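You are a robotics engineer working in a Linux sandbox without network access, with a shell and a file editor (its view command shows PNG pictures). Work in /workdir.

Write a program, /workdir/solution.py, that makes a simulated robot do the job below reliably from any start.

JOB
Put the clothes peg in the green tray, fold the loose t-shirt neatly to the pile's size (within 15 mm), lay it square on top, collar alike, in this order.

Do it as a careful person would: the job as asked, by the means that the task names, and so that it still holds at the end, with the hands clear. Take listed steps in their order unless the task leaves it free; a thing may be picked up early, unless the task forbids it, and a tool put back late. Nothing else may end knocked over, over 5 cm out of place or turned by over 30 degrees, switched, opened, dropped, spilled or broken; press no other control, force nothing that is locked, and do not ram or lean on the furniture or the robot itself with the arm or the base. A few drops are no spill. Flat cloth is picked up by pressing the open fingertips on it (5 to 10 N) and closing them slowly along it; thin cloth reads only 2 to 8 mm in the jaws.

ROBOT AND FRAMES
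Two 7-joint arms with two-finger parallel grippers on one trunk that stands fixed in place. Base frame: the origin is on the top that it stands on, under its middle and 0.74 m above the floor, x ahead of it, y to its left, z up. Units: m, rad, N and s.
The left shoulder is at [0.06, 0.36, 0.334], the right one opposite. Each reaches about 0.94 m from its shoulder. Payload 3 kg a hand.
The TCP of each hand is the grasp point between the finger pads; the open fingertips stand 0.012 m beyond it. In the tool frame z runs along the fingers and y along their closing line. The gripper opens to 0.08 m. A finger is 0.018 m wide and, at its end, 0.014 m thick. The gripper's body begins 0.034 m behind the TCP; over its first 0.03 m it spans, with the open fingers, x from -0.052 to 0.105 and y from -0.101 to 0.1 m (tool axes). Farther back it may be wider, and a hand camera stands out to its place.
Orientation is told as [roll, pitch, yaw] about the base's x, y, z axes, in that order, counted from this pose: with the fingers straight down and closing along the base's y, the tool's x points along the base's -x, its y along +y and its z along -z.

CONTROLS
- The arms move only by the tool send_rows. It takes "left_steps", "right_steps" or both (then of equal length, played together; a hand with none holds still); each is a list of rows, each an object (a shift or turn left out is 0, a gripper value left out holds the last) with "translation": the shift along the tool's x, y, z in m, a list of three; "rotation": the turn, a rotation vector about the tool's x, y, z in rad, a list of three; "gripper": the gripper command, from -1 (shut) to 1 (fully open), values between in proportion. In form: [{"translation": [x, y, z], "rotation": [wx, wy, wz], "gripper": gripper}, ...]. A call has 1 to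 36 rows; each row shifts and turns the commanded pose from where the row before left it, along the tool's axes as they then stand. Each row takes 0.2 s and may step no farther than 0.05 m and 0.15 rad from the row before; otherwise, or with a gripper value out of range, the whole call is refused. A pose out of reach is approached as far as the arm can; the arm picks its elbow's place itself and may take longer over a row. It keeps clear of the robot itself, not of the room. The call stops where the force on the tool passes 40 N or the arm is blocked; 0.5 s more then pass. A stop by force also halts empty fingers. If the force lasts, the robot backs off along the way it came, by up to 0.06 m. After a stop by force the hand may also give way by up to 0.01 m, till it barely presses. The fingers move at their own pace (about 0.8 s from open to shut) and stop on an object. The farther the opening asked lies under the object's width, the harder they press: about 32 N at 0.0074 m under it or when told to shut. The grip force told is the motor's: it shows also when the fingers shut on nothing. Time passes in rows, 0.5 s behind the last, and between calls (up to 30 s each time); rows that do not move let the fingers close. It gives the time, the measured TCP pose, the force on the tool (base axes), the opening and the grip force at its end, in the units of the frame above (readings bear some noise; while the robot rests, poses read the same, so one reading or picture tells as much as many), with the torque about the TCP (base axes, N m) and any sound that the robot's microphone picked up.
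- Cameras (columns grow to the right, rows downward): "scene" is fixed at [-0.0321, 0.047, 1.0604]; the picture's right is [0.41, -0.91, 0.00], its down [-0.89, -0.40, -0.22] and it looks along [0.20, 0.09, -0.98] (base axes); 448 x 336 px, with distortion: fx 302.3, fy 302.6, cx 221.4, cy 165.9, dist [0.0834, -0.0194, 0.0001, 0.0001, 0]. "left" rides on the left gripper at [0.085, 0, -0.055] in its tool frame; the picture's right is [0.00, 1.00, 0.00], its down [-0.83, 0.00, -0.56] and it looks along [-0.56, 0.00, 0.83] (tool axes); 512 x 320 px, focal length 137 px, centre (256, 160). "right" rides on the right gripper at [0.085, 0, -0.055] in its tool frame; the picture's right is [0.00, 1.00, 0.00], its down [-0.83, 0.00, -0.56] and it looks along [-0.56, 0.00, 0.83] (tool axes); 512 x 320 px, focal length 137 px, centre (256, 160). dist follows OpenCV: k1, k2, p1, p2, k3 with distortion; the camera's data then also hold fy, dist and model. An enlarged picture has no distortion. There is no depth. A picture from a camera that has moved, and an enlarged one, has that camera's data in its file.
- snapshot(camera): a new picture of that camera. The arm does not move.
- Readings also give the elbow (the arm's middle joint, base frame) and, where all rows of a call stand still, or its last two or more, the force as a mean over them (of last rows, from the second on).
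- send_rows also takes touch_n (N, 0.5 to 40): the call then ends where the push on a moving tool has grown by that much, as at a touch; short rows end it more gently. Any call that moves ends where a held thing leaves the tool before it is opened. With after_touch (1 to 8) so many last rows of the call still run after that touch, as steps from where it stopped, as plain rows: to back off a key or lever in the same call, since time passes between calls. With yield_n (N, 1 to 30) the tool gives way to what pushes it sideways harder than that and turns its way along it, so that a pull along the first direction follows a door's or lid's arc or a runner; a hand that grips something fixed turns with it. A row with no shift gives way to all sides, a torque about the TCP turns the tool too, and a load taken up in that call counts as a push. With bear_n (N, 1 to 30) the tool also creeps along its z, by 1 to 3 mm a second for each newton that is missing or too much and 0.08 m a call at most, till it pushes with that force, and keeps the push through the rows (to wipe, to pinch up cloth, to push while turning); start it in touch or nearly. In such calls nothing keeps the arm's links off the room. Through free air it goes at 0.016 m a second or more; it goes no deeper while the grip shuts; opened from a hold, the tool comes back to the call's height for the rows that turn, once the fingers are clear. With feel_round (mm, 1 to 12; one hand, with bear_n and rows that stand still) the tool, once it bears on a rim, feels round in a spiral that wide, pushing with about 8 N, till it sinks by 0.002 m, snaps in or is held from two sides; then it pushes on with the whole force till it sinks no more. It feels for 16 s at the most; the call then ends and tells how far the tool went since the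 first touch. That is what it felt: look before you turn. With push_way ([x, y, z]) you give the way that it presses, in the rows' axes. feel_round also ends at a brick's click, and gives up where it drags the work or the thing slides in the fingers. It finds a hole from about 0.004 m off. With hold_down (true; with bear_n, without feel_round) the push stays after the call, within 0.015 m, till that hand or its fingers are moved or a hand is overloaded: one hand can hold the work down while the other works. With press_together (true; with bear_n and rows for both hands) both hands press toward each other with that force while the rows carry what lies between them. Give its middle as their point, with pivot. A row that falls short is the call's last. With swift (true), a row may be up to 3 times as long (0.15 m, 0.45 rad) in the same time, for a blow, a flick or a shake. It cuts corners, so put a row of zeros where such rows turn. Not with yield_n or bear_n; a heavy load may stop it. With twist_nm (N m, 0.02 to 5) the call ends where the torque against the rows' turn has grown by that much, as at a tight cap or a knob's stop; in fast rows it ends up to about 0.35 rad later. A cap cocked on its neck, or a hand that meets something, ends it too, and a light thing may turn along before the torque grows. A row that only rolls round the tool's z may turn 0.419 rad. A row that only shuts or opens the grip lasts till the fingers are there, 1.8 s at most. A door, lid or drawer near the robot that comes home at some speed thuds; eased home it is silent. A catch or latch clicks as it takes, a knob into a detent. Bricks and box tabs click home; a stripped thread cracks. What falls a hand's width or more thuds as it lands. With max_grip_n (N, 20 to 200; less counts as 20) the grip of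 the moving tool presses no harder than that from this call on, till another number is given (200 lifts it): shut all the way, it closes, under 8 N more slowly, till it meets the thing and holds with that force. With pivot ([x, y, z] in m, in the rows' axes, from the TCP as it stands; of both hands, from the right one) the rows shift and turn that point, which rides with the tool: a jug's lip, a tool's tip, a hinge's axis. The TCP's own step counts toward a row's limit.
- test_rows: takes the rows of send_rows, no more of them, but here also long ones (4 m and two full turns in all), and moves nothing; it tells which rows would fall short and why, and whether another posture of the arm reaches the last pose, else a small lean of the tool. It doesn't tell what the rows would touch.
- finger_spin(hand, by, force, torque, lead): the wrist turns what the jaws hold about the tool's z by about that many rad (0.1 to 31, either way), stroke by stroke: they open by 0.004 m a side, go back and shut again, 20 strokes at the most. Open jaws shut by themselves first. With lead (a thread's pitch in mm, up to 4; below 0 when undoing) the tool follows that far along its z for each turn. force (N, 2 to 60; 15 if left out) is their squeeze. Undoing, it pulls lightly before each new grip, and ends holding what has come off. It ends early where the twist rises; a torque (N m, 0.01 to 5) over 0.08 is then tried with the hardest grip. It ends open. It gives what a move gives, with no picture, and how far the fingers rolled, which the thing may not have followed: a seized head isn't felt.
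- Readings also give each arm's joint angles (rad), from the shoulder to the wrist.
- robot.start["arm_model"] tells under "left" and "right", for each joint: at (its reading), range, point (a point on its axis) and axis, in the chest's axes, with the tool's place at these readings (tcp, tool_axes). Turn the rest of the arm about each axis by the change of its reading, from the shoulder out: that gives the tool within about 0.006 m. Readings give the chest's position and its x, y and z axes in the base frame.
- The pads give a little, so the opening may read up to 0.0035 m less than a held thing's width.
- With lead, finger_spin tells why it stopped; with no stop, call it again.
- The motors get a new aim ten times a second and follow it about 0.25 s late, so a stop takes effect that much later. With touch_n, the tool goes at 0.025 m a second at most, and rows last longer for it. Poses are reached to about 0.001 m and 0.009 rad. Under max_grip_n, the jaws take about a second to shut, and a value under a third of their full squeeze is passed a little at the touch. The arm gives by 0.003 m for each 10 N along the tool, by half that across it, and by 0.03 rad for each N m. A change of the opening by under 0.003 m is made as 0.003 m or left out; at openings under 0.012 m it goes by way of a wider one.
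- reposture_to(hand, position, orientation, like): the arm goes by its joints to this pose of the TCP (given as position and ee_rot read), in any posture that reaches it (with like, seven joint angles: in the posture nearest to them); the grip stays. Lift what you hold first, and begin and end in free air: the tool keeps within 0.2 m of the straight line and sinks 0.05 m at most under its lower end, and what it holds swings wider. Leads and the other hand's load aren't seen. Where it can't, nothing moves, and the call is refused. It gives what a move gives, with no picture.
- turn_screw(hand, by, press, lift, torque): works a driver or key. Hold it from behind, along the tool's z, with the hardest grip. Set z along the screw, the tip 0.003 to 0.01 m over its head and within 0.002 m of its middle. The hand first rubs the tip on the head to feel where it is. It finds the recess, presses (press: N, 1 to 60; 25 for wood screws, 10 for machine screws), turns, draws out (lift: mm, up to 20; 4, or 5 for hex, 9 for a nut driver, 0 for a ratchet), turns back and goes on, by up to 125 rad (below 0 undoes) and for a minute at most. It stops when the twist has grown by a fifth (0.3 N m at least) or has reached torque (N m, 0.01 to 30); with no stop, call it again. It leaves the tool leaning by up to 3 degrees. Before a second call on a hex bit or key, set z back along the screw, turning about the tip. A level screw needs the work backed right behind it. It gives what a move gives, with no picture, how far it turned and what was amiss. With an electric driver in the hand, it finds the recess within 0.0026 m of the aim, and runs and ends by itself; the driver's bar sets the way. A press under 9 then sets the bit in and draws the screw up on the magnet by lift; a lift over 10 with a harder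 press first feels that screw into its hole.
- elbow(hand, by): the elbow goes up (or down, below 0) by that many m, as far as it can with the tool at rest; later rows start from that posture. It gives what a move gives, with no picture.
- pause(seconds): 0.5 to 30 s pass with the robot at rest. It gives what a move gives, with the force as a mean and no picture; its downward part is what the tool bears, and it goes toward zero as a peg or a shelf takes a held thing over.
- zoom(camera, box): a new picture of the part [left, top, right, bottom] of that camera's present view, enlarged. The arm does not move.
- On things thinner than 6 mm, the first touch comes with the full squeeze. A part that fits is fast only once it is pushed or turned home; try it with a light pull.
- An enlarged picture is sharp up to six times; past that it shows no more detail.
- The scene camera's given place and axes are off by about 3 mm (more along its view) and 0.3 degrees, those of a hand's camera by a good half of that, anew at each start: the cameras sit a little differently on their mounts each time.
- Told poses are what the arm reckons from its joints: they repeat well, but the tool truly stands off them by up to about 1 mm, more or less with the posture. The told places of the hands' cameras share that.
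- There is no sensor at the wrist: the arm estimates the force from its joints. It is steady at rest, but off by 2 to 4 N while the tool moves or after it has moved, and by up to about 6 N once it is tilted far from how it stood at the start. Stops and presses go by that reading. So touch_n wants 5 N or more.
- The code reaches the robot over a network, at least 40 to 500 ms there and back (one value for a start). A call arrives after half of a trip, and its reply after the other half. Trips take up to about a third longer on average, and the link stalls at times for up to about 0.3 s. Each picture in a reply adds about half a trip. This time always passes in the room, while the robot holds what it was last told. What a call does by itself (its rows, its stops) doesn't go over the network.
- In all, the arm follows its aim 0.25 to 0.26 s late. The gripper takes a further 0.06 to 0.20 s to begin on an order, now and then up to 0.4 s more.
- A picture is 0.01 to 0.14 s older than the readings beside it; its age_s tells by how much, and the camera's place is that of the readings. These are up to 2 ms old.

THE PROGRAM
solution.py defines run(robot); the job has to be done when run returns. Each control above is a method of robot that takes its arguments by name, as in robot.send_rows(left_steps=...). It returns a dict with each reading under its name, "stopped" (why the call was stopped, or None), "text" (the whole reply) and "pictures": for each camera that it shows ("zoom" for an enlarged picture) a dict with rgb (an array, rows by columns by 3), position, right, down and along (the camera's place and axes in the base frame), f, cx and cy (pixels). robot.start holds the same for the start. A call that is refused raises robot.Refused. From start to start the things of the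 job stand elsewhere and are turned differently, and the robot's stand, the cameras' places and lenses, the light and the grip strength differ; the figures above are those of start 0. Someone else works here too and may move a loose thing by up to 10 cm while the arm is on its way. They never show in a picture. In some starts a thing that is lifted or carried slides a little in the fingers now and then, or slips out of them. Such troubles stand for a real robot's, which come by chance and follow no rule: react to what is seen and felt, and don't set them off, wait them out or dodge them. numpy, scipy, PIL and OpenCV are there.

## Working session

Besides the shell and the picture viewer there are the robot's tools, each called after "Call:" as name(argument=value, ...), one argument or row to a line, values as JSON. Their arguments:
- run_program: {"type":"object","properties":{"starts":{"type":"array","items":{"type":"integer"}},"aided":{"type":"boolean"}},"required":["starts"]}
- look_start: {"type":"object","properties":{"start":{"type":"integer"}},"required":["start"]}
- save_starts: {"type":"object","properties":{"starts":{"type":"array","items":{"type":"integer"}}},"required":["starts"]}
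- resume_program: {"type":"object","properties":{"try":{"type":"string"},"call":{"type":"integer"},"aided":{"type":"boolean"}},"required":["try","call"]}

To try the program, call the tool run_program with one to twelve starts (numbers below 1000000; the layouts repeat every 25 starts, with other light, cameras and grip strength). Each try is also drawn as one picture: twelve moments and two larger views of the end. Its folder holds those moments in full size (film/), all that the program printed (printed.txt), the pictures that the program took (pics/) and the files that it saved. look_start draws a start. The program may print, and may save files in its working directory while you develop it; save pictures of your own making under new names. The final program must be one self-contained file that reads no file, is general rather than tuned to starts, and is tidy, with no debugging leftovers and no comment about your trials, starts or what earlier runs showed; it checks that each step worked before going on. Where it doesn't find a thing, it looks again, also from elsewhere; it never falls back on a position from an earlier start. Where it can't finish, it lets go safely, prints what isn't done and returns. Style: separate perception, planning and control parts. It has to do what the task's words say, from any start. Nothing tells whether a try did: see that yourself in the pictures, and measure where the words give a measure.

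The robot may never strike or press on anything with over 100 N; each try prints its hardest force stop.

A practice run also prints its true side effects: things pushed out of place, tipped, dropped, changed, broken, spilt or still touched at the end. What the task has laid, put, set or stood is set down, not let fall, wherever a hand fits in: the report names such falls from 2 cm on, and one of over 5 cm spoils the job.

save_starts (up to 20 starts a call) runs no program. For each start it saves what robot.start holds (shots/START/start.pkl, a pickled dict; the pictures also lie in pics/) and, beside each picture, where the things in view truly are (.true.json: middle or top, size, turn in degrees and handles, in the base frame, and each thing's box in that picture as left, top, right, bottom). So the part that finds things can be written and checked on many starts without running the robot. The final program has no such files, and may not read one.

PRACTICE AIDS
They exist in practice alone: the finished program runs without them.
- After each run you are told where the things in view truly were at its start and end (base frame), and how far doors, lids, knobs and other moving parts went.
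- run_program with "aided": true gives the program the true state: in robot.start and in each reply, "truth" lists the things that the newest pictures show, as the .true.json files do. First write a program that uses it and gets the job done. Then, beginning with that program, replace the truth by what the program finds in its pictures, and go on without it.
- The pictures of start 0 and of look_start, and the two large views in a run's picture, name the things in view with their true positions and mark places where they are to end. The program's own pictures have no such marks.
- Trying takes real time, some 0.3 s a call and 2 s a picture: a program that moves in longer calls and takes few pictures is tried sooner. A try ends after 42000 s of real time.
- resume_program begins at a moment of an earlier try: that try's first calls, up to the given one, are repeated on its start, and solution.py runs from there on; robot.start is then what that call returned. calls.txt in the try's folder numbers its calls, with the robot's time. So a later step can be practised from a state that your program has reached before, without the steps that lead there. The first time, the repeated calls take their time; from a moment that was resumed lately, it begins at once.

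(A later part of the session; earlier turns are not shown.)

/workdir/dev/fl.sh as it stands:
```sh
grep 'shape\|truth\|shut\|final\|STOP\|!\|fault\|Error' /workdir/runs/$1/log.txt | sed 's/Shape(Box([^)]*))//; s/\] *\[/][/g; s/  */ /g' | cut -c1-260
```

View /tmp/t.png

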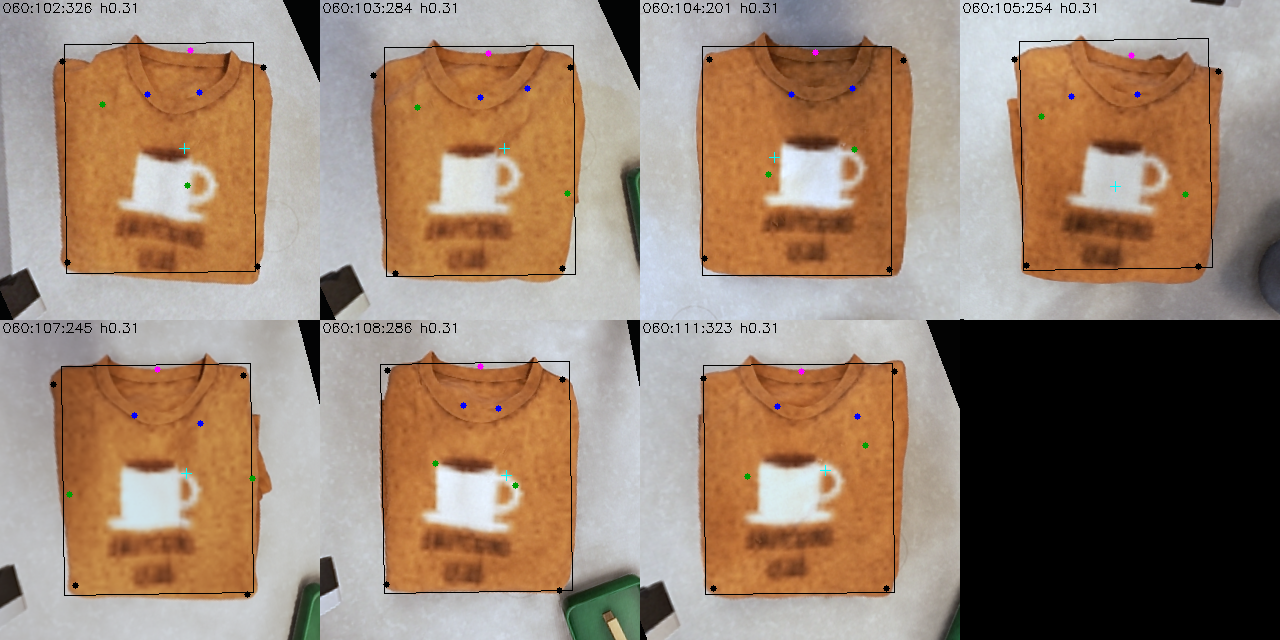

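```bash
cd /workdir/dev; for s in 100 101 102 103 104 105 106 107 108 109 110 111; do echo == $s; grep 'flat? True\|shape\|truth \[\|fault\|! fold' ../runs/060_start$s/log.txt | sed 's/Shape(Box([^)]*))//; s/\] *\[/][/g; s/  */ /g' | cut -c1-230 | awk '/shape/{n++} {print}' | grep -v 'stack_fault' | head -24; done | cut -c1-200 | head -150
```

```text
== 100
[127 22m] flat? True neck [0.432 0. ] sides [0.16 0.162 0.218 0.159 0.158 0.215]
[142 27m] shape neck [432 1] ends [-5 -6 -6 -8 -6][416 425 417 425 422] edges [93 93 92 91 90 89 88 86 85][-160 -158 -159 -158 -159 -173 -210 -213 -134]
[142 27m] truth [[7, -163], [-5, 41], [329, -20], [319, -228], [420, -2]] rect [[-6, 85], [-3, -157], [338, -213], [419, 75]] 0.04 0.74
[157 31m] shape neck [425 -7] ends [-7 -3 -4 -6 -5][415 414 413 425 419] edges [90 91 91 91 91 89 87 84 81][ -81 -80 -85 -88 -90 -91 -93 -100 -108]
[157 31m] truth [[3, -16], [-5, 39], [325, -5], [311, -25], [418, -9]] rect [[-6, 83], [2, -84], [391, -105], [419, 70]] 0.043 0.52
[157 31m] < strip_fault 0.004
[181 34m] ! fold_and_stack a fold could not be made
[305 77m] flat? True neck [ 0.434 -0. ] sides [0.154 0.156 0.228 0.155 0.158 0.185]
[324 81m] shape neck [432 2] ends [-3 -3 -4 -4 -4][421 430 423 428 414] edges [91 91 90 88 88 86 84 80 79][-156 -157 -158 -160 -159 -160 -183 -199 -146]
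[324 81m] truth [[11, -156], [1, 33], [328, 24], [366, -161], [426, -2]] rect [[-6, 86], [4, -159], [361, -205], [436, 53]] 0.037 0.72
[339 83m] shape neck [429 -5] ends [ 0 0 -1 -2 -6][419 424 420 427 406] edges [84 85 86 86 86 84 81 77 74][ -92 -97 -99 -104 -106 -106 -108 -112 -116]
[339 83m] truth [[10, -25], [1, 26], [328, 22], [363, -41], [425, -7]] rect [[-9, 79], [-3, -95], [401, -114], [436, 48]] 0.038 0.54
[339 83m] < strip_fault 0.012
[356 89m] shape neck [180 2] ends [ -7 -25 -14 -38 -34][184 185 184 181 179] edges [ 95 97 99 100 102 103 103 104 104][ -98 -99 -100 -100 -99 -97 -97 -97 -97]
[356 89m] truth [[4, -31], [3, 35], [133, 44], [68, -78], [0, 20]] rect [[-34, 70], [-2, -98], [175, -101], [176, 96]] 0.044 0.28
[356 89m] < package_fault 0.013
[356 89m] ! fold_and_stack the t-shirt was not folded across neatly
== 101
[143 47m] flat? True neck [0.412 0. ] sides [0.159 0.158 0.228 0.153 0.157 0.235]
[162 50m] shape neck [411 0] ends [-24 -25 -26 -22 4][401 408 401 406 400] edges [87 91 92 92 93 92 91 88 81][-149 -150 -151 -153 -157 -205 -238 -224 -144]
[162 50m] truth [[-18, -133], [27, 14], [321, 24], [312, -245], [403, 1]] rect [[-22, -144], [312, -245], [413, 58], [15, 85]] 0.036 0.74
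[181 58m] shape neck [406 -6] ends [-22 -22 -23 -21 5][399 400 396 404 397] edges [86 90 92 93 93 91 91 86 78][ -93 -94 -97 -98 -99 -99 -102 -104 -102]
[181 58m] truth [[-20, -34], [26, 15], [317, 32], [327, -28], [399, -5]] rect [[-27, -97], [387, -95], [394, 74], [3, 75]] 0.029 0.54
[181 58m] < strip_fault 0.005
[199 63m] shape neck [164 -17] ends [-45 -58 -52 -59 -69][169 169 169 163 156] edges [ 78 88 91 94 96 99 100 101 103][ -97 -99 -100 -100 -100 -100 -101 -100 -100]
[199 63m] truth [[4, -35], [38, 19], [17, 14], [67, -70], [-50, 2]] rect [[-68, 70], [-38, -89], [163, -86], [141, 109]] 0.047 0.28
[199 63m] < package_fault 0.023
[199 63m] ! fold_and_stack the t-shirt was not folded across neatly
== 102
[228 64m] flat? True neck [0.431 0. ] sides [0.157 0.157 0.223 0.156 0.155 0.179]
[247 69m] shape neck [430 0] ends [ -3 -4 -5 -5 -10][416 422 418 426 416] edges [84 88 91 91 92 90 89 87 82][-158 -156 -156 -155 -154 -155 -177 -194 -136]
[247 69m] truth [[1, -151], [2, 29], [309, 5], [361, -151], [423, 6]] rect [[-11, 77], [-2, -160], [355, -197], [433, 54]] 0.037 0.71
[262 71m] shape neck [426 -4] ends [-8 -3 -4 -3 -9][413 417 416 425 411] edges [83 87 90 90 91 89 86 84 78][ -90 -89 -94 -99 -101 -104 -109 -114 -116]
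[262 71m] truth [[2, -20], [2, 29], [307, 7], [355, -30], [421, 1]] rect [[-10, 78], [-8, -88], [394, -117], [433, 52]] 0.039 0.55
[262 71m] < strip_fault 0.012
[277 73m] shape neck [168 -4] ends [-43 -61 -47 -47 -40][167 171 175 174 172] edges [95 95 96 96 96 95 95 94 93][-103 -103 -103 -103 -103 -103 -103 -104 -105]
[277 73m] truth [[9, -21], [4, 32], [93, 22], [14, -57], [-53, 16]] rect [[-40, 88], [-34, -101], [161, -99], [162, 95]] 0.047 0.3
[277 73m] < package_fault 0.010
== 103
[166 48m] flat? True neck [0.427 0. ] sides [0.157 0.157 0.171 0.157 0.156 0.17 ]
[198 55m] shape neck [428 1] ends [ -3 -3 -3 -10 -10][417 421 415 421 417] edges [93 94 95 95 97 96 95 94 86][-155 -156 -156 -155 -154 -151 -166 -180 -142]
[198 55m] truth [[-2, -151], [-4, 42], [318, 69], [364, -125], [420, 3]] rect [[-2, -151], [368, -184], [416, 76], [-3, 91]] 0.038 0.71
[213 60m] shape neck [420 -7] ends [-3 -1 -2 -9 -9][411 410 409 421 412] edges [89 91 92 93 93 94 91 90 80][ -75 -71 -80 -85 -91 -93 -97 -105 -110]
[213 60m] truth [[0, -10], [-4, 38], [317, 65], [353, -64], [416, -7]] rect [[2, -76], [394, -111], [415, 69], [-3, 89]] 0.037 0.52
[213 60m] < strip_fault 0.009
[228 65m] shape neck [169 4] ends [-30 -43 -42 -50 -52][173 173 174 172 168] edges [100 101 102 102 103 101 99 97 99][-95 -94 -93 -92 -92 -90 -90 -91 -91]
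[228 65m] truth [[8, -1], [-5, 35], [93, 89], [5, -53], [-47, 3]] rect [[-30, -84], [173, -84], [159, 98], [-46, 89]] 0.038 0.28
[228 65m] < package_fault 0.005
== 104
[110 30m] flat? True neck [0.432 0. ] sides [0.16 0.162 0.206 0.157 0.154 0.202]
[130 33m] shape neck [429 5] ends [ 1 0 -5 -17 -17][418 427 415 418 421] edges [94 96 96 96 96 97 96 96 94][-157 -155 -151 -150 -151 -168 -207 -194 -113]
[130 33m] truth [[4, -150], [-6, 39], [312, 42], [322, -180], [419, 5]] rect [[4, -150], [365, -176], [411, 88], [-10, 85]] 0.036 0.72
[145 35m] shape neck [427 6] ends [ -4 -3 -6 -14 -14][417 427 414 417 419] edges [90 92 93 93 94 95 94 94 93][-92 -91 -93 -93 -93 -94 -94 -97 -88]
[145 35m] truth [[8, -23], [-5, 36], [315, 47], [320, -15], [419, 6]] rect [[8, -93], [420, -70], [411, 88], [-10, 83]] 0.035 0.54
[145 35m] < strip_fault 0.005
[160 41m] shape neck [179 -1] ends [-33 -49 -34 -36 -36][182 183 184 183 179] edges [92 92 92 93 93 93 93 93 94][-101 -101 -100 -100 -100 -100 -100 -102 -103]
[160 41m] truth [[17, -21], [7, 33], [68, 41], [100, -43], [-35, 11]] rect [[-30, -81], [179, -92], [181, 93], [-30, 86]] 0.042 0.29
[160 41m] < package_fault 0.009
[334 83m] flat? True neck [0.435 0. ] sides [0.162 0.164 0.204 0.161 0.162 0.2 ]
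[349 86m] shape neck [427 7] ends [ -1 -1 -4 -10 -12][423 429 417 417 417] edges [ 92 92 93 95 96 91 85 99 108][-158 -159 -158 -159 -160 -164 -199 -192 -160]
[349 86m] truth [[2, -157], [1, 29], [314, 50], [317, -159], [422, 6]] rect [[2, -157], [374, -181], [392, 102], [-1, 93]] 0.034 0.73
[364 89m] shape neck [425 3] ends [-5 -2 -3 -8 -9][422 425 415 416 412] edges [ 90 89 91 91 91 87 82 93 105][-89 -91 -92 -94 -94 -93 -93 -94 -94]
[364 89m] truth [[6, -21], [1, 29], [316, 51], [312, -51], [421, 1]] rect [[1, -85], [412, -95], [393, 99], [1, 93]] 0.034 0.53
[364 89m] < strip_fault 0.011
[378 93m] ! fold_and_stack a fold could not be made
== 105
[113 26m] flat? True neck [ 0.429 -0. ] sides [0.155 0.156 0.178 0.156 0.161 0.199]
[132 31m] shape neck [426 5] ends [ 0 -1 -2 -9 -15][416 424 416 419 418] edges [ 93 99 101 101 101 99 98 99 94][-151 -156 -158 -159 -160 -163 -203 -205 -149]
[132 31m] truth [[-2, -150], [-1, 35], [327, 75], [299, -207], [414, 3]] rect [[-10, 88], [-2, -157], [355, -191], [400, 88]] 0.032 0.74
[151 36m] shape neck [426 3] ends [ -6 -1 -2 -9 -13][414 422 414 418 417] edges [89 94 97 97 98 96 97 97 92][-84 -84 -84 -83 -83 -83 -85 -88 -88]
[151 36m] truth [[-4, -20], [-2, 32], [326, 75], [300, -3], [413, 2]] rect [[-9, 85], [-7, -89], [408, -88], [400, 88]] 0.033 0.53
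[151 36m] < strip_fault 0.008
[166 42m] shape neck [172 6] ends [-48 -50 -31 -29 -36][171 174 177 178 177] edges [ 98 101 101 102 104 104 104 103 103][-87 -87 -87 -87 -87 -86 -86 -86 -85]
[166 42m] truth [[4, -27], [7, 28], [101, 81], [22, -56], [-37, 12]] rect [[-32, 95], [-46, -77], [167, -87], [167, 98]] 0.039 0.28
[166 42m] < package_fault 0.006
== 106
[211 58m] flat? True neck [ 0.434 -0. ] sides [0.159 0.158 0.203 0.16 0.161 0.198]
[226 62m] shape neck [433 -1] ends [-2 -2 -3 -3 -4][425 425 419 427 425] edges [92 94 94 94 94 92 90 90 87][-157 -157 -158 -159 -160 -190 -198 -191 -138]
[226 62m] truth [[-1, -154], [3, 30], [352, 15], [320, -147], [421, -2]] rect [[-2, 92], [-1, -154], [365, -183], [418, 83]] 0.04 0.74
[241 64m] shape neck [431 -9] ends [-5 -1 0 0 -1][426 418 417 430 421] edges [89 91 91 90 89 87 85 84 80][-83 -87 -90 -92 -93 -94 -96 -98 -98]
[241 64m] truth [[4, -24], [3, 29], [356, 7], [317, -67], [420, -9]] rect [[-1, 91], [0, -82], [410, -99], [419, 77]] 0.036 0.52
[241 64m] < strip_fault 0.012
[256 69m] shape neck [180 -7] ends [-28 -41 -24 -20 -34][182 184 186 184 180] edges [88 89 89 89 90 90 90 90 90][-90 -93 -93 -94 -97 -97 -97 -97 -97]
[256 69m] truth [[6, -20], [1, 31], [92, 63], [110, -96], [-24, 16]] rect [[-27, 84], [-31, -75], [175, -93], [175, 91]] 0.041 0.27
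[256 69m] < package_fault 0.014
[256 69m] ! fold_and_stack the t-shirt was not folded across neatly
== 107
[114 31m] flat? True neck [ 0.431 -0. ] sides [0.157 0.157 0.184 0.158 0.16 0.21 ]
[138 36m] shape neck [433 2] ends [ 8 3 2 0 -4][418 429 422 428 425] edges [92 94 96 97 98 97 96 93 89][-153 -155 -156 -158 -159 -176 -213 -200 -135]
[138 36m] truth [[3, -152], [8, 40], [309, 79], [302, -215], [427, 0]] rect [[-1, 87], [3, -152], [369, -184], [416, 85]] 0.037 0.74
[153 39m] shape neck [431 -2] ends [ 4 1 4 0 -3][419 425 420 429 422] edges [87 90 92 93 94 93 92 89 85][-83 -88 -88 -87 -86 -86 -88 -89 -85]
[153 39m] truth [[11, -21], [8, 37], [309, 78], [297, 0], [426, -5]] rect [[-2, 82], [2, -83], [418, -80], [415, 82]] 0.037 0.52
[153 39m] < strip_fault 0.010
[170 46m] shape neck [166 -1] ends [-61 -58 -55 -64 -55][164 169 173 173 171] edges [87 87 91 97 95 90 90 91 91][-91 -92 -93 -92 -93 -93 -92 -92 -92]
[170 46m] truth [[4, -30], [4, 35], [59, 82], [85, -90], [-61, -3]] rect [[-51, 80], [-53, -83], [161, -90], [164, 92]] 0.04 0.29
[170 46m] < package_fault 0.008
== 108
[190 56m] flat? True neck [ 0.432 -0. ] sides [0.151 0.154 0.193 0.154 0.16 0.203]
[209 60m] shape neck [431 1] ends [-3 -3 -3 -4 -7][421 426 418 425 418] edges [ 90 94 98 99 100 100 96 96 92][-153 -155 -159 -161 -163 -176 -208 -196 -150]
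[209 60m] truth [[-1, -160], [10, 27], [299, 69], [304, -183], [419, 0]] rect [[-11, 78], [-1, -160], [360, -193], [409, 76]] 0.038 0.76
[224 63m] shape neck [428 -4] ends [-8 -1 -1 -1 -4][421 423 416 424 412] edges [88 92 95 96 97 96 92 91 86][-80 -83 -85 -87 -88 -87 -88 -90 -87]
[224 63m] truth [[1, -15], [11, 28], [299, 65], [306, -32], [419, -5]] rect [[-10, 78], [-8, -81], [416, -80], [409, 72]] 0.038 0.53
[224 63m] < strip_fault 0.009
[242 68m] shape neck [177 7] ends [-37 -42 -32 -45 -35][179 180 180 179 177] edges [89 91 94 96 98 98 99 98 99][-87 -88 -89 -89 -89 -89 -88 -87 -87]
[242 68m] truth [[5, -12], [8, 23], [82, 42], [64, -38], [-40, -5]] rect [[-37, 76], [-41, -71], [170, -87], [170, 98]] 0.044 0.28
[242 68m] < package_fault 0.005
== 109
[192 42m] flat? True neck [0.424 0. ] sides [0.158 0.159 0.224 0.158 0.158 0.227]
[211 48m] shape neck [422 6] ends [-1 -1 -3 -6 -7][413 419 410 413 413] edges [ 94 100 102 101 102 101 101 101 105][-157 -157 -157 -158 -159 -203 -228 -227 -155]
[211 48m] truth [[9, -154], [1, 36], [321, 2], [333, -239], [412, 3]] rect [[0, -153], [333, -239], [394, 101], [-4, 83]] 0.038 0.76
[226 50m] shape neck [420 4] ends [ -6 -10 -3 -8 -7][410 417 408 411 409] edges [ 90 96 99 99 100 99 99 99 102][-89 -91 -92 -93 -93 -91 -91 -92 -93]
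[226 50m] truth [[0, -12], [1, 34], [317, 10], [328, 32], [412, 2]] rect [[-1, -86], [407, -89], [395, 101], [-5, 82]] 0.043 0.54
[226 50m] < strip_fault 0.006
[243 55m] shape neck [160 -29] ends [-56 -47 -48 -51 -46][162 162 161 156 148] edges [103 104 104 103 105 106 107 108 109][ -94 -100 -99 -93 -92 -92 -91 -91 -90]
[243 55m] truth [[7, -17], [2, 37], [112, 51], [29, -99], [-24, 3]] rect [[-48, -84], [161, -87], [138, 101], [-33, 89]] 0.055 0.28
[243 55m] < package_fault 0.013
[243 55m] ! fold_and_stack the t-shirt was not folded across neatly
[373 100m] flat? True neck [ 0.434 -0. ] sides [0.16 0.16 0.19 0.161 0.163 0.203]
 shape = self.fold(flat, side_fold_moves(flat, 1, lines), (SHIRT_LENGTH / 2, -0.04), 0.28, 0.004)
== 110
[114 31m] flat? True neck [0.429 0. ] sides [0.157 0.159 0.207 0.156 0.158 0.192]
[144 35m] shape neck [427 3] ends [ -3 -4 -4 -9 -11][414 422 414 420 418] edges [90 93 93 93 93 89 88 88 86][-151 -151 -153 -154 -157 -159 -189 -196 -127]
[144 35m] truth [[9, -168], [2, 26], [333, 30], [339, -182], [421, -4]] rect [[-4, 79], [9, -168], [352, -196], [418, 76]] 0.045 0.7
[159 39m] shape neck [426 1] ends [ -4 -5 -7 -10 -10][415 419 413 419 416] edges [87 90 91 91 90 88 87 86 85][-90 -95 -92 -92 -91 -90 -90 -91 -91]
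[159 39m] truth [[8, -43], [3, 22], [333, 30], [343, -30], [421, -5]] rect [[-4, 75], [6, -95], [413, -94], [417, 75]] 0.038 0.53
[159 39m] < strip_fault 0.007
[176 46m] shape neck [171 -6] ends [-37 -41 -39 -56 -49][175 175 176 174 168] edges [89 90 92 93 94 94 94 94 95][-90 -91 -89 -90 -90 -90 -89 -88 -87]
[176 46m] truth [[16, -37], [7, 21], [55, 83], [23, -24], [-42, -8]] rect [[-46, 69], [-18, -90], [171, -91], [163, 81]] 0.047 0.27
[176 46m] < package_fault 0.006
[235 48m] ! fold_and_stack the pile was not found again
[411 97m] flat? True neck [ 0.429 -0. ] sides [0.155 0.154 0.188 0.156 0.159 0.176]
 shape = self.fold(flat, side_fold_moves(flat, 1, lines), (SHIRT_LENGTH / 2, -0.04), 0.28, 0.004)
== 111
[214 73m] flat? True neck [ 0.429 -0. ] sides [0.152 0.156 0.179 0.154 0.156 0.191]
[229 76m] shape neck [430 2] ends [-3 -3 -2 -2 -5][418 421 416 425 423] edges [95 96 98 99 98 98 96 92 93][-150 -152 -154 -155 -156 -169 -190 -190 -140]
[229 76m] truth [[8, -141], [10, 61], [297, 75], [316, -155], [419, 0]] rect [[7, 91], [0, -146], [359, -188], [412, 85]] 0.047 0.72
[248 80m] shape neck [428 -8] ends [-2 -4 0 1 -2][419 414 416 433 417] edges [89 91 93 92 92 91 87 84 84][ -86 -88 -87 -91 -93 -91 -90 -93 -101]
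[248 80m] truth [[1, -24], [11, 56], [299, 69], [312, -50], [419, -10]] rect [[8, 85], [-3, -76], [402, -98], [414, 77]] 0.047 0.51
[248 80m] < strip_fault 0.005
[273 88m] shape neck [172 6] ends [-44 -58 -45 -48 -54][174 178 179 176 172] edges [ 94 97 98 98 98 99 99 99 100][-83 -89 -89 -88 -85 -86 -86 -86 -86]
[273 88m] truth [[1, -23], [9, 55], [39, 65], [70, -52], [-50, 7]] rect [[-47, 94], [-41, -84], [170, -84], [166, 95]] 0.038 0.29
[273 88m] < package_fault 0.005
```

```bash
cd /workdir; sed -n 1,400p src/50_plan.py
```

```text
# ================================================================ planning: the room and where things can go

SHIRT_EDGE = np.array([(0, 0.159), (0.08, 0.159), (0.16, 0.159), (0.25, 0.2), (0.33, 0.24), (0.385, 0.15), (0.41, 0.09),
                       (0.43, 0.04)])
SPREAD_EDGE = np.array([(-0.01, 0.16), (0.08, 0.16), (0.16, 0.17), (0.25, 0.21), (0.33, 0.24), (0.36, 0.15), (0.38, 0.05)])
RUMPLED_EDGE = np.array([(0.0, 0.16), (0.08, 0.16), (0.17, 0.18), (0.26, 0.18)])
TRAIL_EDGE = np.array([(-0.09, 0.03), (-0.03, 0.06), (0.04, 0.09), (0.11, 0.1), (0.2, 0.1)])
STACKING_EDGE = np.array([(-0.06, 0.06), (0.46, 0.1)])
FINGERS_AT_HEM = [(-0.035, 0.15)]
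EDGE_INSET, SIDE_INSET, RUMPLED_LENGTH = 0.024, 0.017, 0.24
SPREAD_SPAN, SPREAD_DEPTH, HANG_DRAG = 0.45, 0.33, 0.32


def covered_by(edge):
    """Points all over a shape of which one edge is given; the other one is its mirror image."""
    return np.vstack([edge * [1, share] for share in (1, 0.5, 0, -0.5, -1)])


def area_points(box, spacing=0.04):
    grid = np.meshgrid(*[np.linspace(-s / 2, s / 2, math.ceil(s / spacing) + 1) for s in box.size])
    return box.world(np.stack(grid, -1).reshape(-1, 2))


def moved(box, centre, angle=None):
    return Box(centre, box.angle if angle is None else angle, box.size, box.height)


class Room:
    """The table and what stands on it. The wall runs behind the long edge that is farther from the pile."""

    def __init__(self, table, pile, tray, others):
        if table.size[1] > table.size[0]:
            table = Box(table.centre, table.angle + math.pi / 2, table.size[::-1])
        if table.local(pile.centre)[1] > 0:
            table = Box(table.centre, table.angle + math.pi, table.size)
        self.table, self.pile, self.pile_home, self.tray, self.others = table, pile, pile, tray, others

    def things(self):
        return [self.pile, self.tray, *self.others]

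    def level(self, point):
        return max([thing.height for thing in self.things() if thing.gap(point) < 0.02], default=0.0)

    def wall_gap(self, points):
        """Distance from the wall, which is set back a little over the table's length."""
        local = self.table.local(points)
        inside = self.table.size[0] / 2 - 0.03 - np.abs(local[..., 0])
        before = self.table.size[1] / 2 - 0.015 - local[..., 1]
        jamb = np.hypot(np.maximum(inside, 0), np.maximum(before, 0)) + np.minimum(np.maximum(inside, before), 0)
        return np.minimum(before + 0.095, jamb)

    def fixed_gap(self, points):
        """Distance from everything on the table but the pile."""
        gaps = [dist(points, base) - BASE_RADIUS for base in SHOULDER.values()] + [dist(points, POST_FOOT) - POST_RADIUS]
        return np.min(gaps + [thing.gap(points) for thing in [self.tray, *self.others]], 0)

    def ease(self, hand, points):
        """A rule of thumb for how far (m) points lie inside the area in which a hand can pinch."""
        reach = dist(points, SHOULDER[hand])
        return np.min([reach - 0.2, 0.8 - reach, dist(points, SHOULDER[OTHER[hand]]) - 0.2, dist(points, POST_FOOT) - 0.125,
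                       self.wall_gap(points) - 0.11, points[..., 0] - 0.04, *[t.gap(points) - 0.08 for t in self.others]], 0)

    def pair_ease(self, left, right):
        """The same for both hands at once, whose arms must not cross."""
        gaps, sides = [], []
        for point, start, end in ((left, SHOULDER["right"], right), (right, SHOULDER["left"], left)):
            arm = end - start
            share = np.clip(((point - start) * arm).sum(-1) / (arm * arm).sum(-1), 0, 1)
            gaps.append(dist(point, start + share[..., None] * arm))
            sides.append((left_of(arm) * (point - start)).sum(-1))
        apart = np.where((sides[0] < 0) & (sides[1] > 0), -1, 1) * np.minimum(*gaps)
        return np.min([self.ease("left", left), self.ease("right", right), (apart - 0.03) / 2], 0)


class Placements:
    """All ways to put a frame on the table before the robot, thinned out by one demand after another."""

    def __init__(self, room, step, turn):
        grid = np.meshgrid(np.arange(0.04, 0.72, step), np.arange(-0.5, 0.5, step), np.radians(np.arange(0, 360, turn)))
        self.room, self.origin, self.angle = room, np.stack(grid[:2], -1).reshape(-1, 2), grid[2].ravel()
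        self.least, self.total = np.full(len(self.angle), 1.0), np.zeros(len(self.angle))
        self.demand(-room.table.gap(self.origin))

    def at(self, along, across):
        way = direction(self.angle)
        return self.origin + along * way + across * left_of(way)

    def demand(self, margin):
        self.least, self.total = np.minimum(self.least, margin), self.total + np.minimum(margin, 0.06)
        self.keep(self.least >= min(-0.025, self.least.max() - 0.02))

    def keep(self, chosen):
        self.origin, self.angle, self.least, self.total = (a[chosen] for a in (self.origin, self.angle, self.least, self.total))

    def pair(self, along, across):
        """Ease with the left hand at that place and the right hand at its mirror image."""
        return self.room.pair_ease(self.at(along, across), self.at(along, -across))

    def clear(self, points, with_pile):
        """Demands that points lie free of other things."""
        self.keep(np.argsort(-self.score())[:6000])
        cover = np.stack([self.at(*point) for point in points], 1)
        self.demand(np.minimum(self.room.fixed_gap(cover) + 0.005, self.room.pile.gap(cover) if with_pile else 1).min(1))

    def score(self):
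        return self.least + 0.007 * self.total

    def best(self, count=1):
        """The best frames that differ from each other, each with its least margin."""
        score, chosen = self.score(), []
        while len(chosen) < count and score.max() > -1:
            i = score.argmax()
            chosen.append((Box(self.origin[i], self.angle[i], (0, 0)), self.least[i]))
            score[dist(self.origin, self.origin[i]) + 0.2 * np.abs(wrap(self.angle - self.angle[i])) < 0.035] = -1
        return chosen


def flat_places(room, side, with_pile=True):
    """Where the shirt can be laid by its hem, the left hand on the given side, and then be folded and taken away."""
    places, corner = Placements(room, 0.0125, 5), BODY_WIDTH / 2 - 0.01
    places.demand(places.pair(0.017, side * corner))
    places.demand(places.pair(0.4, side * corner) + 0.03)
    for sign in (1, -1):
        for point in ((0.017, sign * corner), (0.3, sign * 0.205), (0.385, sign * 0.074)):
            places.demand(-room.table.gap(places.at(*point)))
        ends = [(places.at(0.017, sign * a), places.at(0.3, sign * b)) for a, b in ((corner, 0.205), (0.04, -0.015))]
        places.demand(np.max([np.min([room.pair_ease(*two[::order]) for two in ends], 0) for order in (1, -1)], 0))
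    for grip, goal in ((0.39, -0.04), (0.17, 0.445)):
        places.demand(np.max([np.minimum(places.pair(grip, s * 0.07), places.pair(goal, s * 0.07)) for s in (1, -1)], 0))
    places.demand(0.06 * np.cos(heading(room.pile.centre - places.at(0.2, 0)) - places.angle))
    places.clear(covered_by(np.r_[FINGERS_AT_HEM, SHIRT_EDGE]), with_pile)
    places.clear(covered_by(STACKING_EDGE), False)
    return places


def swap_places(room, side):
    """Where the shirt can be put down by its hem, rumpled, so that the hands can change corners."""
    places, corner = Placements(room, 0.02, 10), BODY_WIDTH / 2 - 0.01
    for sign in (1, -1):
        places.demand(places.pair(0.017, sign * corner))
        places.demand(-room.table.gap(places.at(0, sign * corner)) - 0.01)
        places.demand(0.03 - room.table.gap(places.at(RUMPLED_LENGTH, sign * corner)))
    places.demand(places.pair(RUMPLED_LENGTH, side * corner) + 0.02)
    places.clear(covered_by(np.r_[FINGERS_AT_HEM, RUMPLED_EDGE]), True)
    return places


def spread_places(room, side, with_pile=True):
    """Where the shirt can be laid by two far corners so that its trailing end can be taken up next."""
    places = Placements(room, 0.02, 10)
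    places.demand(places.pair(SPREAD_DEPTH, side * SPREAD_SPAN / 2) + 0.01)
    places.demand(places.pair(0.02, side * 0.15))
    places.demand(places.pair(-0.05, side * SPREAD_SPAN / 2) + 0.045)
    for sign in (1, -1):
        places.demand(-room.table.gap(places.at(0, sign * 0.16)) - 0.01)
        places.demand(-room.table.gap(places.at(SPREAD_DEPTH, sign * SPREAD_SPAN / 2)) - 0.005)
    places.clear(covered_by(SPREAD_EDGE), with_pile)
    return places


def hang_places(room, holder, near):
    """Where one hand can let the shirt's lowest point touch down and draw it out, for the other hand to take."""
    places = Placements(room, 0.02, 10)
    places.demand(room.ease(holder, places.at(-0.07, 0)) + 0.01)
    for tail in ((0.0, 0.0), (0.1, 0.04), (0.1, -0.04)):
        hands = {holder: places.at(HANG_DRAG, 0), OTHER[holder]: places.at(*tail)}
        places.demand(room.pair_ease(**hands))
        places.demand(-room.table.gap(places.at(*tail)) - 0.04)
    towards = unit(SHOULDER[holder] - SHOULDER[OTHER[holder]])
    places.demand(0.1 * direction(places.angle) @ towards - 0.01)
    places.clear(covered_by(TRAIL_EDGE), True)
    places.least = np.minimum(places.least, 0.05) - 0.05 * dist(places.at(0.19, 0), near)
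    return places


# ================================================================ planning: moves

HOVER, PINCH_HEIGHT, BITE, BOTH_LAYERS = 0.115, 0.0138, 0.032, 0.0026
PINCH_TURNS, CROSS_GRIPS, LAST_ROLL = (0.0, math.pi / 2), (0.072, 0.076), 0.35


class Move:
    """Waypoints of one hand or both from taking hold to letting go, how far each may be bent, and how to let go.

    Hanging cloth is left to come to rest before the landing, which is made of so many last waypoints."""

    def __init__(self, paths, slack, step=0.035, inward=(0.0, 0.0), thickness=0.0, release=0.02, wipe=(0.0, 0.0),
                 twist=0.7, either_way=True, landing=0, rest=0.5):
        self.paths, self.slack = {hand: np.array(path) for hand, path in paths.items()}, list(slack)
        self.step, self.inward, self.release, self.wipe = step, np.array(inward), release, np.broadcast_to(wipe, (2, 2))
        self.thickness, self.twist, self.either_way, self.landing, self.rest = thickness, twist, either_way, landing, rest

    def pinch_start(self, grip):
        """The pose of the open hand, and how far it goes along the fingers' line as they close.

        At an edge the inner finger thus stands still, so that it does not draw the cloth along."""
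        line = tool_axes(grip[3:])[:, 1]
        sweep = np.clip(2 * line[:2] @ self.inward, -1, 1) * BITE / 2
        return np.r_[grip[:3] - sweep * line + [0, 0, tip_rise(grip[4])], grip[3:]], sweep

    def landing_spot(self):
        return np.mean([path[[-1 - self.landing, -1], :2] for path in self.paths.values()], (0, 1))

    def in_full(self):
        """The paths with two more waypoints at each end: free air, where two hands keep well apart, and the approach
        before the hold; the wipe and free air after letting go."""
        paths = {}
        for hand, path in self.paths.items():
            wiped = path[-1] + np.r_[self.wipe[HANDS.index(hand)], 0, 0, 0, 0]
            ends = np.array([raised(end, end[2] + HOVER * (end[2] < HOVER)) for end in (path[0], wiped)])
            if len(self.paths) == 2:
                apart = (path - self.paths[OTHER[hand]])[[0, -1], :2]
                ends[:, :2] += unit(apart) * np.maximum(0.24 - dist(apart, 0), 0)[:, None] / 2
            paths[hand] = np.vstack([ends[0], raised(path[0], min(path[0, 2] + 0.04, ends[0, 2])), path, wiped, ends[1]])
        return paths, [LOW, self.slack[0], *self.slack, self.slack[-1], LOW]


def bar(left, right, z):
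    """The line between the two hands: its middle, height, heading from right to left, and half its length."""
    return np.r_[(left + right) / 2, z, math.pi / 2 + wrap(heading(left - right) - math.pi / 2), dist(left, right) / 2]


def bar_in(frame, along, across, z):
    """The bar with the left hand at that place in a frame and the right hand at its mirror image."""
    return bar(frame.world([along, across]), frame.world([along, -across]), z)


def paths_of(bars):
    """Waypoints of both hands for a series of bars; the fingers close across the bar."""
    return {hand: [pose(b[:2] + sign * b[4] * direction(b[3]), b[2], b[3]) for b in bars]
            for hand, sign in zip(HANDS, (1, -1))}


def lift_to(start, goal, lean=(0.0, 0.0)):
    """Bars that rise from start to the height of goal and turn over to it."""
    first = start + np.r_[lean, 0.5 * (goal[2] - start[2]), 0, 0]
    top = np.r_[0.75 * first[:2] + 0.25 * goal[:2], goal[2], start[3], (start[4] + goal[4]) / 2]
    legs = math.ceil(abs(goal[3] - start[3]) / 0.5 + 1e-6)
    return [first, *np.linspace(top, goal, legs + 1)]


def pinch_pose(room, corner, turn):
    """A hold just inside a corner, or as much farther in as keeps the fingers off other things."""
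    points = corner.point + np.arange(0.014, 0.1, 0.012)[:, None] * corner.inward
    gaps = np.minimum(room.fixed_gap(points), room.pile.gap(points))
    return pose(points[np.argmax(np.minimum(gaps, 0.033))], PINCH_HEIGHT, heading(corner.inward) + turn)


def hang_move(hand, grip, frame):
    """Lifts the shirt by one point till it hangs free, then draws it out on the table with its lowest point last."""
    yaw = grip[5] + wrap(frame.angle - grip[5], math.pi)
    stops = [(-0.07, 0.58), (-0.07, 0.53), (HANG_DRAG, 0.22)]
    path = [grip, raised(grip, 0.3)] + [pose(frame.world([along, 0]), z, yaw) for along, z in stops]
    return Move({hand: path}, [PINCHING, ALOFT, ALOFT, ALOFT, ALOFT], step=0.045)


def spread_move(grips, span, frame, side):
    """Draws two held points apart in the air and lays what hangs between them on the table."""
    across = side * min(span, SPREAD_SPAN) / 2
    stops = [(-0.06, 0.44), (-0.06, 0.33), (SPREAD_DEPTH - 0.05, 0.07), (SPREAD_DEPTH, 0.025)]
    lay = [bar_in(frame, along, across, z) for along, z in stops]
    start = bar(grips["left"][:2], grips["right"][:2], np.mean([grip[2] for grip in grips.values()]))
    lift = lift_to(start, lay[0])
    paths = {hand: np.array(path) for hand, path in paths_of([start, *lift, *lay[1:]]).items()}
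    for hand, path in paths.items():
        twist = wrap(grips[hand][5] - start[3], math.pi)
        path[:, 5] += grips[hand][5] - start[3] - twist
        path[1, 5] += twist / 2
        path[0] = grips[hand]
    return Move(paths, [PINCHING] + [ALOFT] * (len(lift) + 1) + [LOW, SETTING_DOWN], step=0.04, release=0.035,
                wipe=0.03 * direction(frame.angle), landing=3)


def hem_move(left, right, inward, frame, side, length=SHIRT_LENGTH):
    """Lifts the shirt by the corners of its hem and lays it down collar first, with the hem at the frame's origin."""
    grips = [a + SIDE_INSET * unit(b - a) + EDGE_INSET * inward for a, b in ((left, right), (right, left))]
    across = side * (BODY_WIDTH / 2 - SIDE_INSET)
    stops = [(length + 0.015, 0.47), (length + 0.005, 0.43), (0.085, 0.1), (0.0, 0.022)]
    lay = [bar_in(frame, 0.015 + along, across, z) for along, z in stops]
    start = bar(*grips, PINCH_HEIGHT)
    lift = lift_to(start, lay[0], 0.1 * inward)
    return Move(paths_of([start, *lift, *lay[1:]]), [PINCHING] + [ALOFT] * (len(lift) + 1) + [LOW, SETTING_DOWN],
                step=0.04, inward=inward, release=0.018, wipe=-0.03 * direction(frame.angle), landing=3)


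def fold_arc(grip, goal, yaw, z_end, steepness):
    rise = steepness * dist(grip, goal) / 2
    heights = [PINCH_HEIGHT, 0.02 + 0.6 * rise, 0.022 + rise, max(0.022 + 0.55 * rise, z_end + 0.01), z_end]
    return [pose(grip + share * (goal - grip), z, yaw) for share, z in zip((0, 0.15, 0.5, 0.85, 1), heights)]


def left_hand_left(moves):
    """Two-handed moves, first those in which the arms cross least."""
    return sorted(moves, key=lambda move: (move.paths["right"] - move.paths["left"])[:, 1].mean())


def fold_moves(arcs, thickness, wipe):
    """A fold along two arcs, for either sharing of them between the hands."""
    return left_hand_left(Move(dict(zip(HANDS, arcs[::order])), [PINCHING, LOW, LOW, LOW, SETTING_DOWN], step=0.03,
                               inward=unit(wipe), thickness=thickness, wipe=wipe) for order in (1, -1))


def side_fold_moves(shape, side, lines):
    """Folds one side with its sleeve, so that the fold lies that far across at the hem and at the sleeve."""
    sleeve = side * shape.edge(side, 0.29, 0.32).mean()
    along = 0.315 if sleeve > BODY_WIDTH / 2 + 0.02 else 0.33
    outer = side * min(side * shape.edge(side, along - 0.01, along + 0.01).mean() - EDGE_INSET, 0.2)
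    hem = shape.edge(side, 0.015, 0.04).mean() - side * EDGE_INSET
    grips = [(shape.end(-1, hem - side * 0.02, hem).mean() + SIDE_INSET, hem), (along, outer)]
    arcs = [fold_arc(shape.at(a, c), shape.at(a, 2 * line + side * bend - c), shape.frame.angle, z_end, 0.85)
            for (a, c), line, bend, z_end in zip(grips, lines, (0.013, 0.018), (0.028, 0.034))]
    return fold_moves(arcs, BOTH_LAYERS, -side * 0.02 * left_of(direction(shape.frame.angle)))


def cross_fold_moves(shape, length):
    """Folds the collar's end of a strip, which keeps the given length, over onto the hem's end.

    The arc is high, so that the half that stays is not drawn along."""
    neck, off_middle = shape.neck()
    line, middle = neck - length - 0.012, (off_middle + shape.middle(neck - 0.08, neck - 0.04).mean()) / 2
    stops, moves = ((0, PINCH_HEIGHT), (0.2, 0.11), (0.55, 0.18), (0.85, 0.125), (1, 0.032)), []
    for half in CROSS_GRIPS:
        arcs = []
        for across in (half, -half):
            shoulder = np.median(shape.end(1, middle + 0.8 * across, middle + 1.1 * across))
            along = np.clip(shoulder - 0.028, neck - 0.065, neck - 0.036)
            grip, goal = shape.at(along, middle + across), shape.at(2 * line - along, across)
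            arcs.append([pose(grip + share * (goal - grip), z, shape.frame.angle + math.pi / 2) for share, z in stops])
        moves += fold_moves(arcs, 0.0, -0.03 * direction(shape.frame.angle))
    return moves


def stack_moves(package, pile):
    """Takes the folded shirt by the corners of its fold and draws it up onto the pile, the collar trailing.

    The hands go high enough not to drag the pile along, and so low that the loose ends never hang free."""
    half, end, moves = max(package.width(0.02, 0.05).mean() / 2 - 0.016, 0.07), 0.016 - pile.size[0] / 2, []
    stops = ((0.14, 0.12), (end + 0.07, 0.125), (end + 0.027, 0.074), (end, 0.032))
    for across in (half, -half):
        bars = [bar_in(package.frame, EDGE_INSET + back, across, z) for back, z in ((0.0, 0.0162), (0.02, 0.08))]
        paths = paths_of(bars + [bar_in(pile, along, across, pile.height + z) for along, z in stops])
        for path in paths.values():
            path[-1][3] = LAST_ROLL * math.sin(pile.angle - path[-1][5])
        moves.append(Move(paths, [PINCHING] + [LEANING] * 5, step=0.025, inward=direction(package.frame.angle),
                          thickness=1.3 * BOTH_LAYERS, release=0.03, wipe=-0.02 * direction(pile.angle), twist=0.4))
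    return left_hand_left(moves)


def ideal_shape(frame, half_width=1.0):
    """The outline that a shirt lying in a frame has once it is folded in to a half width."""
    edge = cut(np.r_[SHIRT_EDGE, SHIRT_EDGE[::-1] * [1, -1], SHIRT_EDGE[:1]], [80] * 16)
    return Shape(frame.world(np.clip(edge, (0.0, -half_width), (1.0, half_width))), frame.centre, frame.angle)


def hem_corners(frame, side):
    """The corners of the hem of a shirt lying in a frame, the one on the given side first."""
    return [frame.world([0, sign * BODY_WIDTH / 2]) for sign in (side, -side)]


class Workplace:
    """Frames in which the shirt can be worked on while the pile stands where it does, each with the left hand's side."""

    START, LANDING, WHOLE = slice(5), slice(-6, None), slice(None)

    def __init__(self, planner):
        self.planner, self.room = planner, planner.room

    def rehearsed(self, places, steps_at):
        """The best of some places in which the arms have room for all steps; a step is a choice of moves and a part."""
        options, rated = [(margin, frame, side) for side in (1, -1) for frame, margin in places(self.room, side).best(6)], []
        for margin, frame, side in sorted(options, key=lambda option: -option[0]):
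            least = margin + 0.015
            for moves, part in steps_at(frame, side):
                least = min(least, self.planner.spare_for(moves, part)) if least > -0.03 else least
            rated.append((least, frame, side))
            if sum(option[0] > 0.006 for option in rated) == 2:
                break
        rated.sort(key=lambda option: -min(option[0], 0.006))
        return [option[1:] for option in rated[:3] if option[0] >= min(rated[0][0] - 0.002, 0.005)]

    def folding(self):
        def steps_at(frame, side):
            flat, strip = ideal_shape(frame), ideal_shape(frame, 0.09)
            package = Shape(strip.outline, frame.world([0.19, 0]), frame.angle + math.pi)
            return [(cross_fold_moves(strip, 0.233)[2:], self.WHOLE),
                    ([hem_move(*hem_corners(frame, side), direction(frame.angle), frame, side)], self.LANDING),
                    (stack_moves(package, stacking_place(package, self.room.pile)), self.WHOLE),
                    *[(side_fold_moves(flat, sign, (sign * 0.09,) * 2), self.WHOLE) for sign in (1, -1)]]

        return self.rehearsed(flat_places, steps_at)

    def swapping(self):
        def steps_at(frame, side):
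            inward = direction(frame.angle)
            return [([hem_move(*hem_corners(frame, -side), inward, *self.folding[0])], self.WHOLE),
                    ([hem_move(*hem_corners(frame, side), inward, frame, side, RUMPLED_LENGTH)], self.LANDING)]
```

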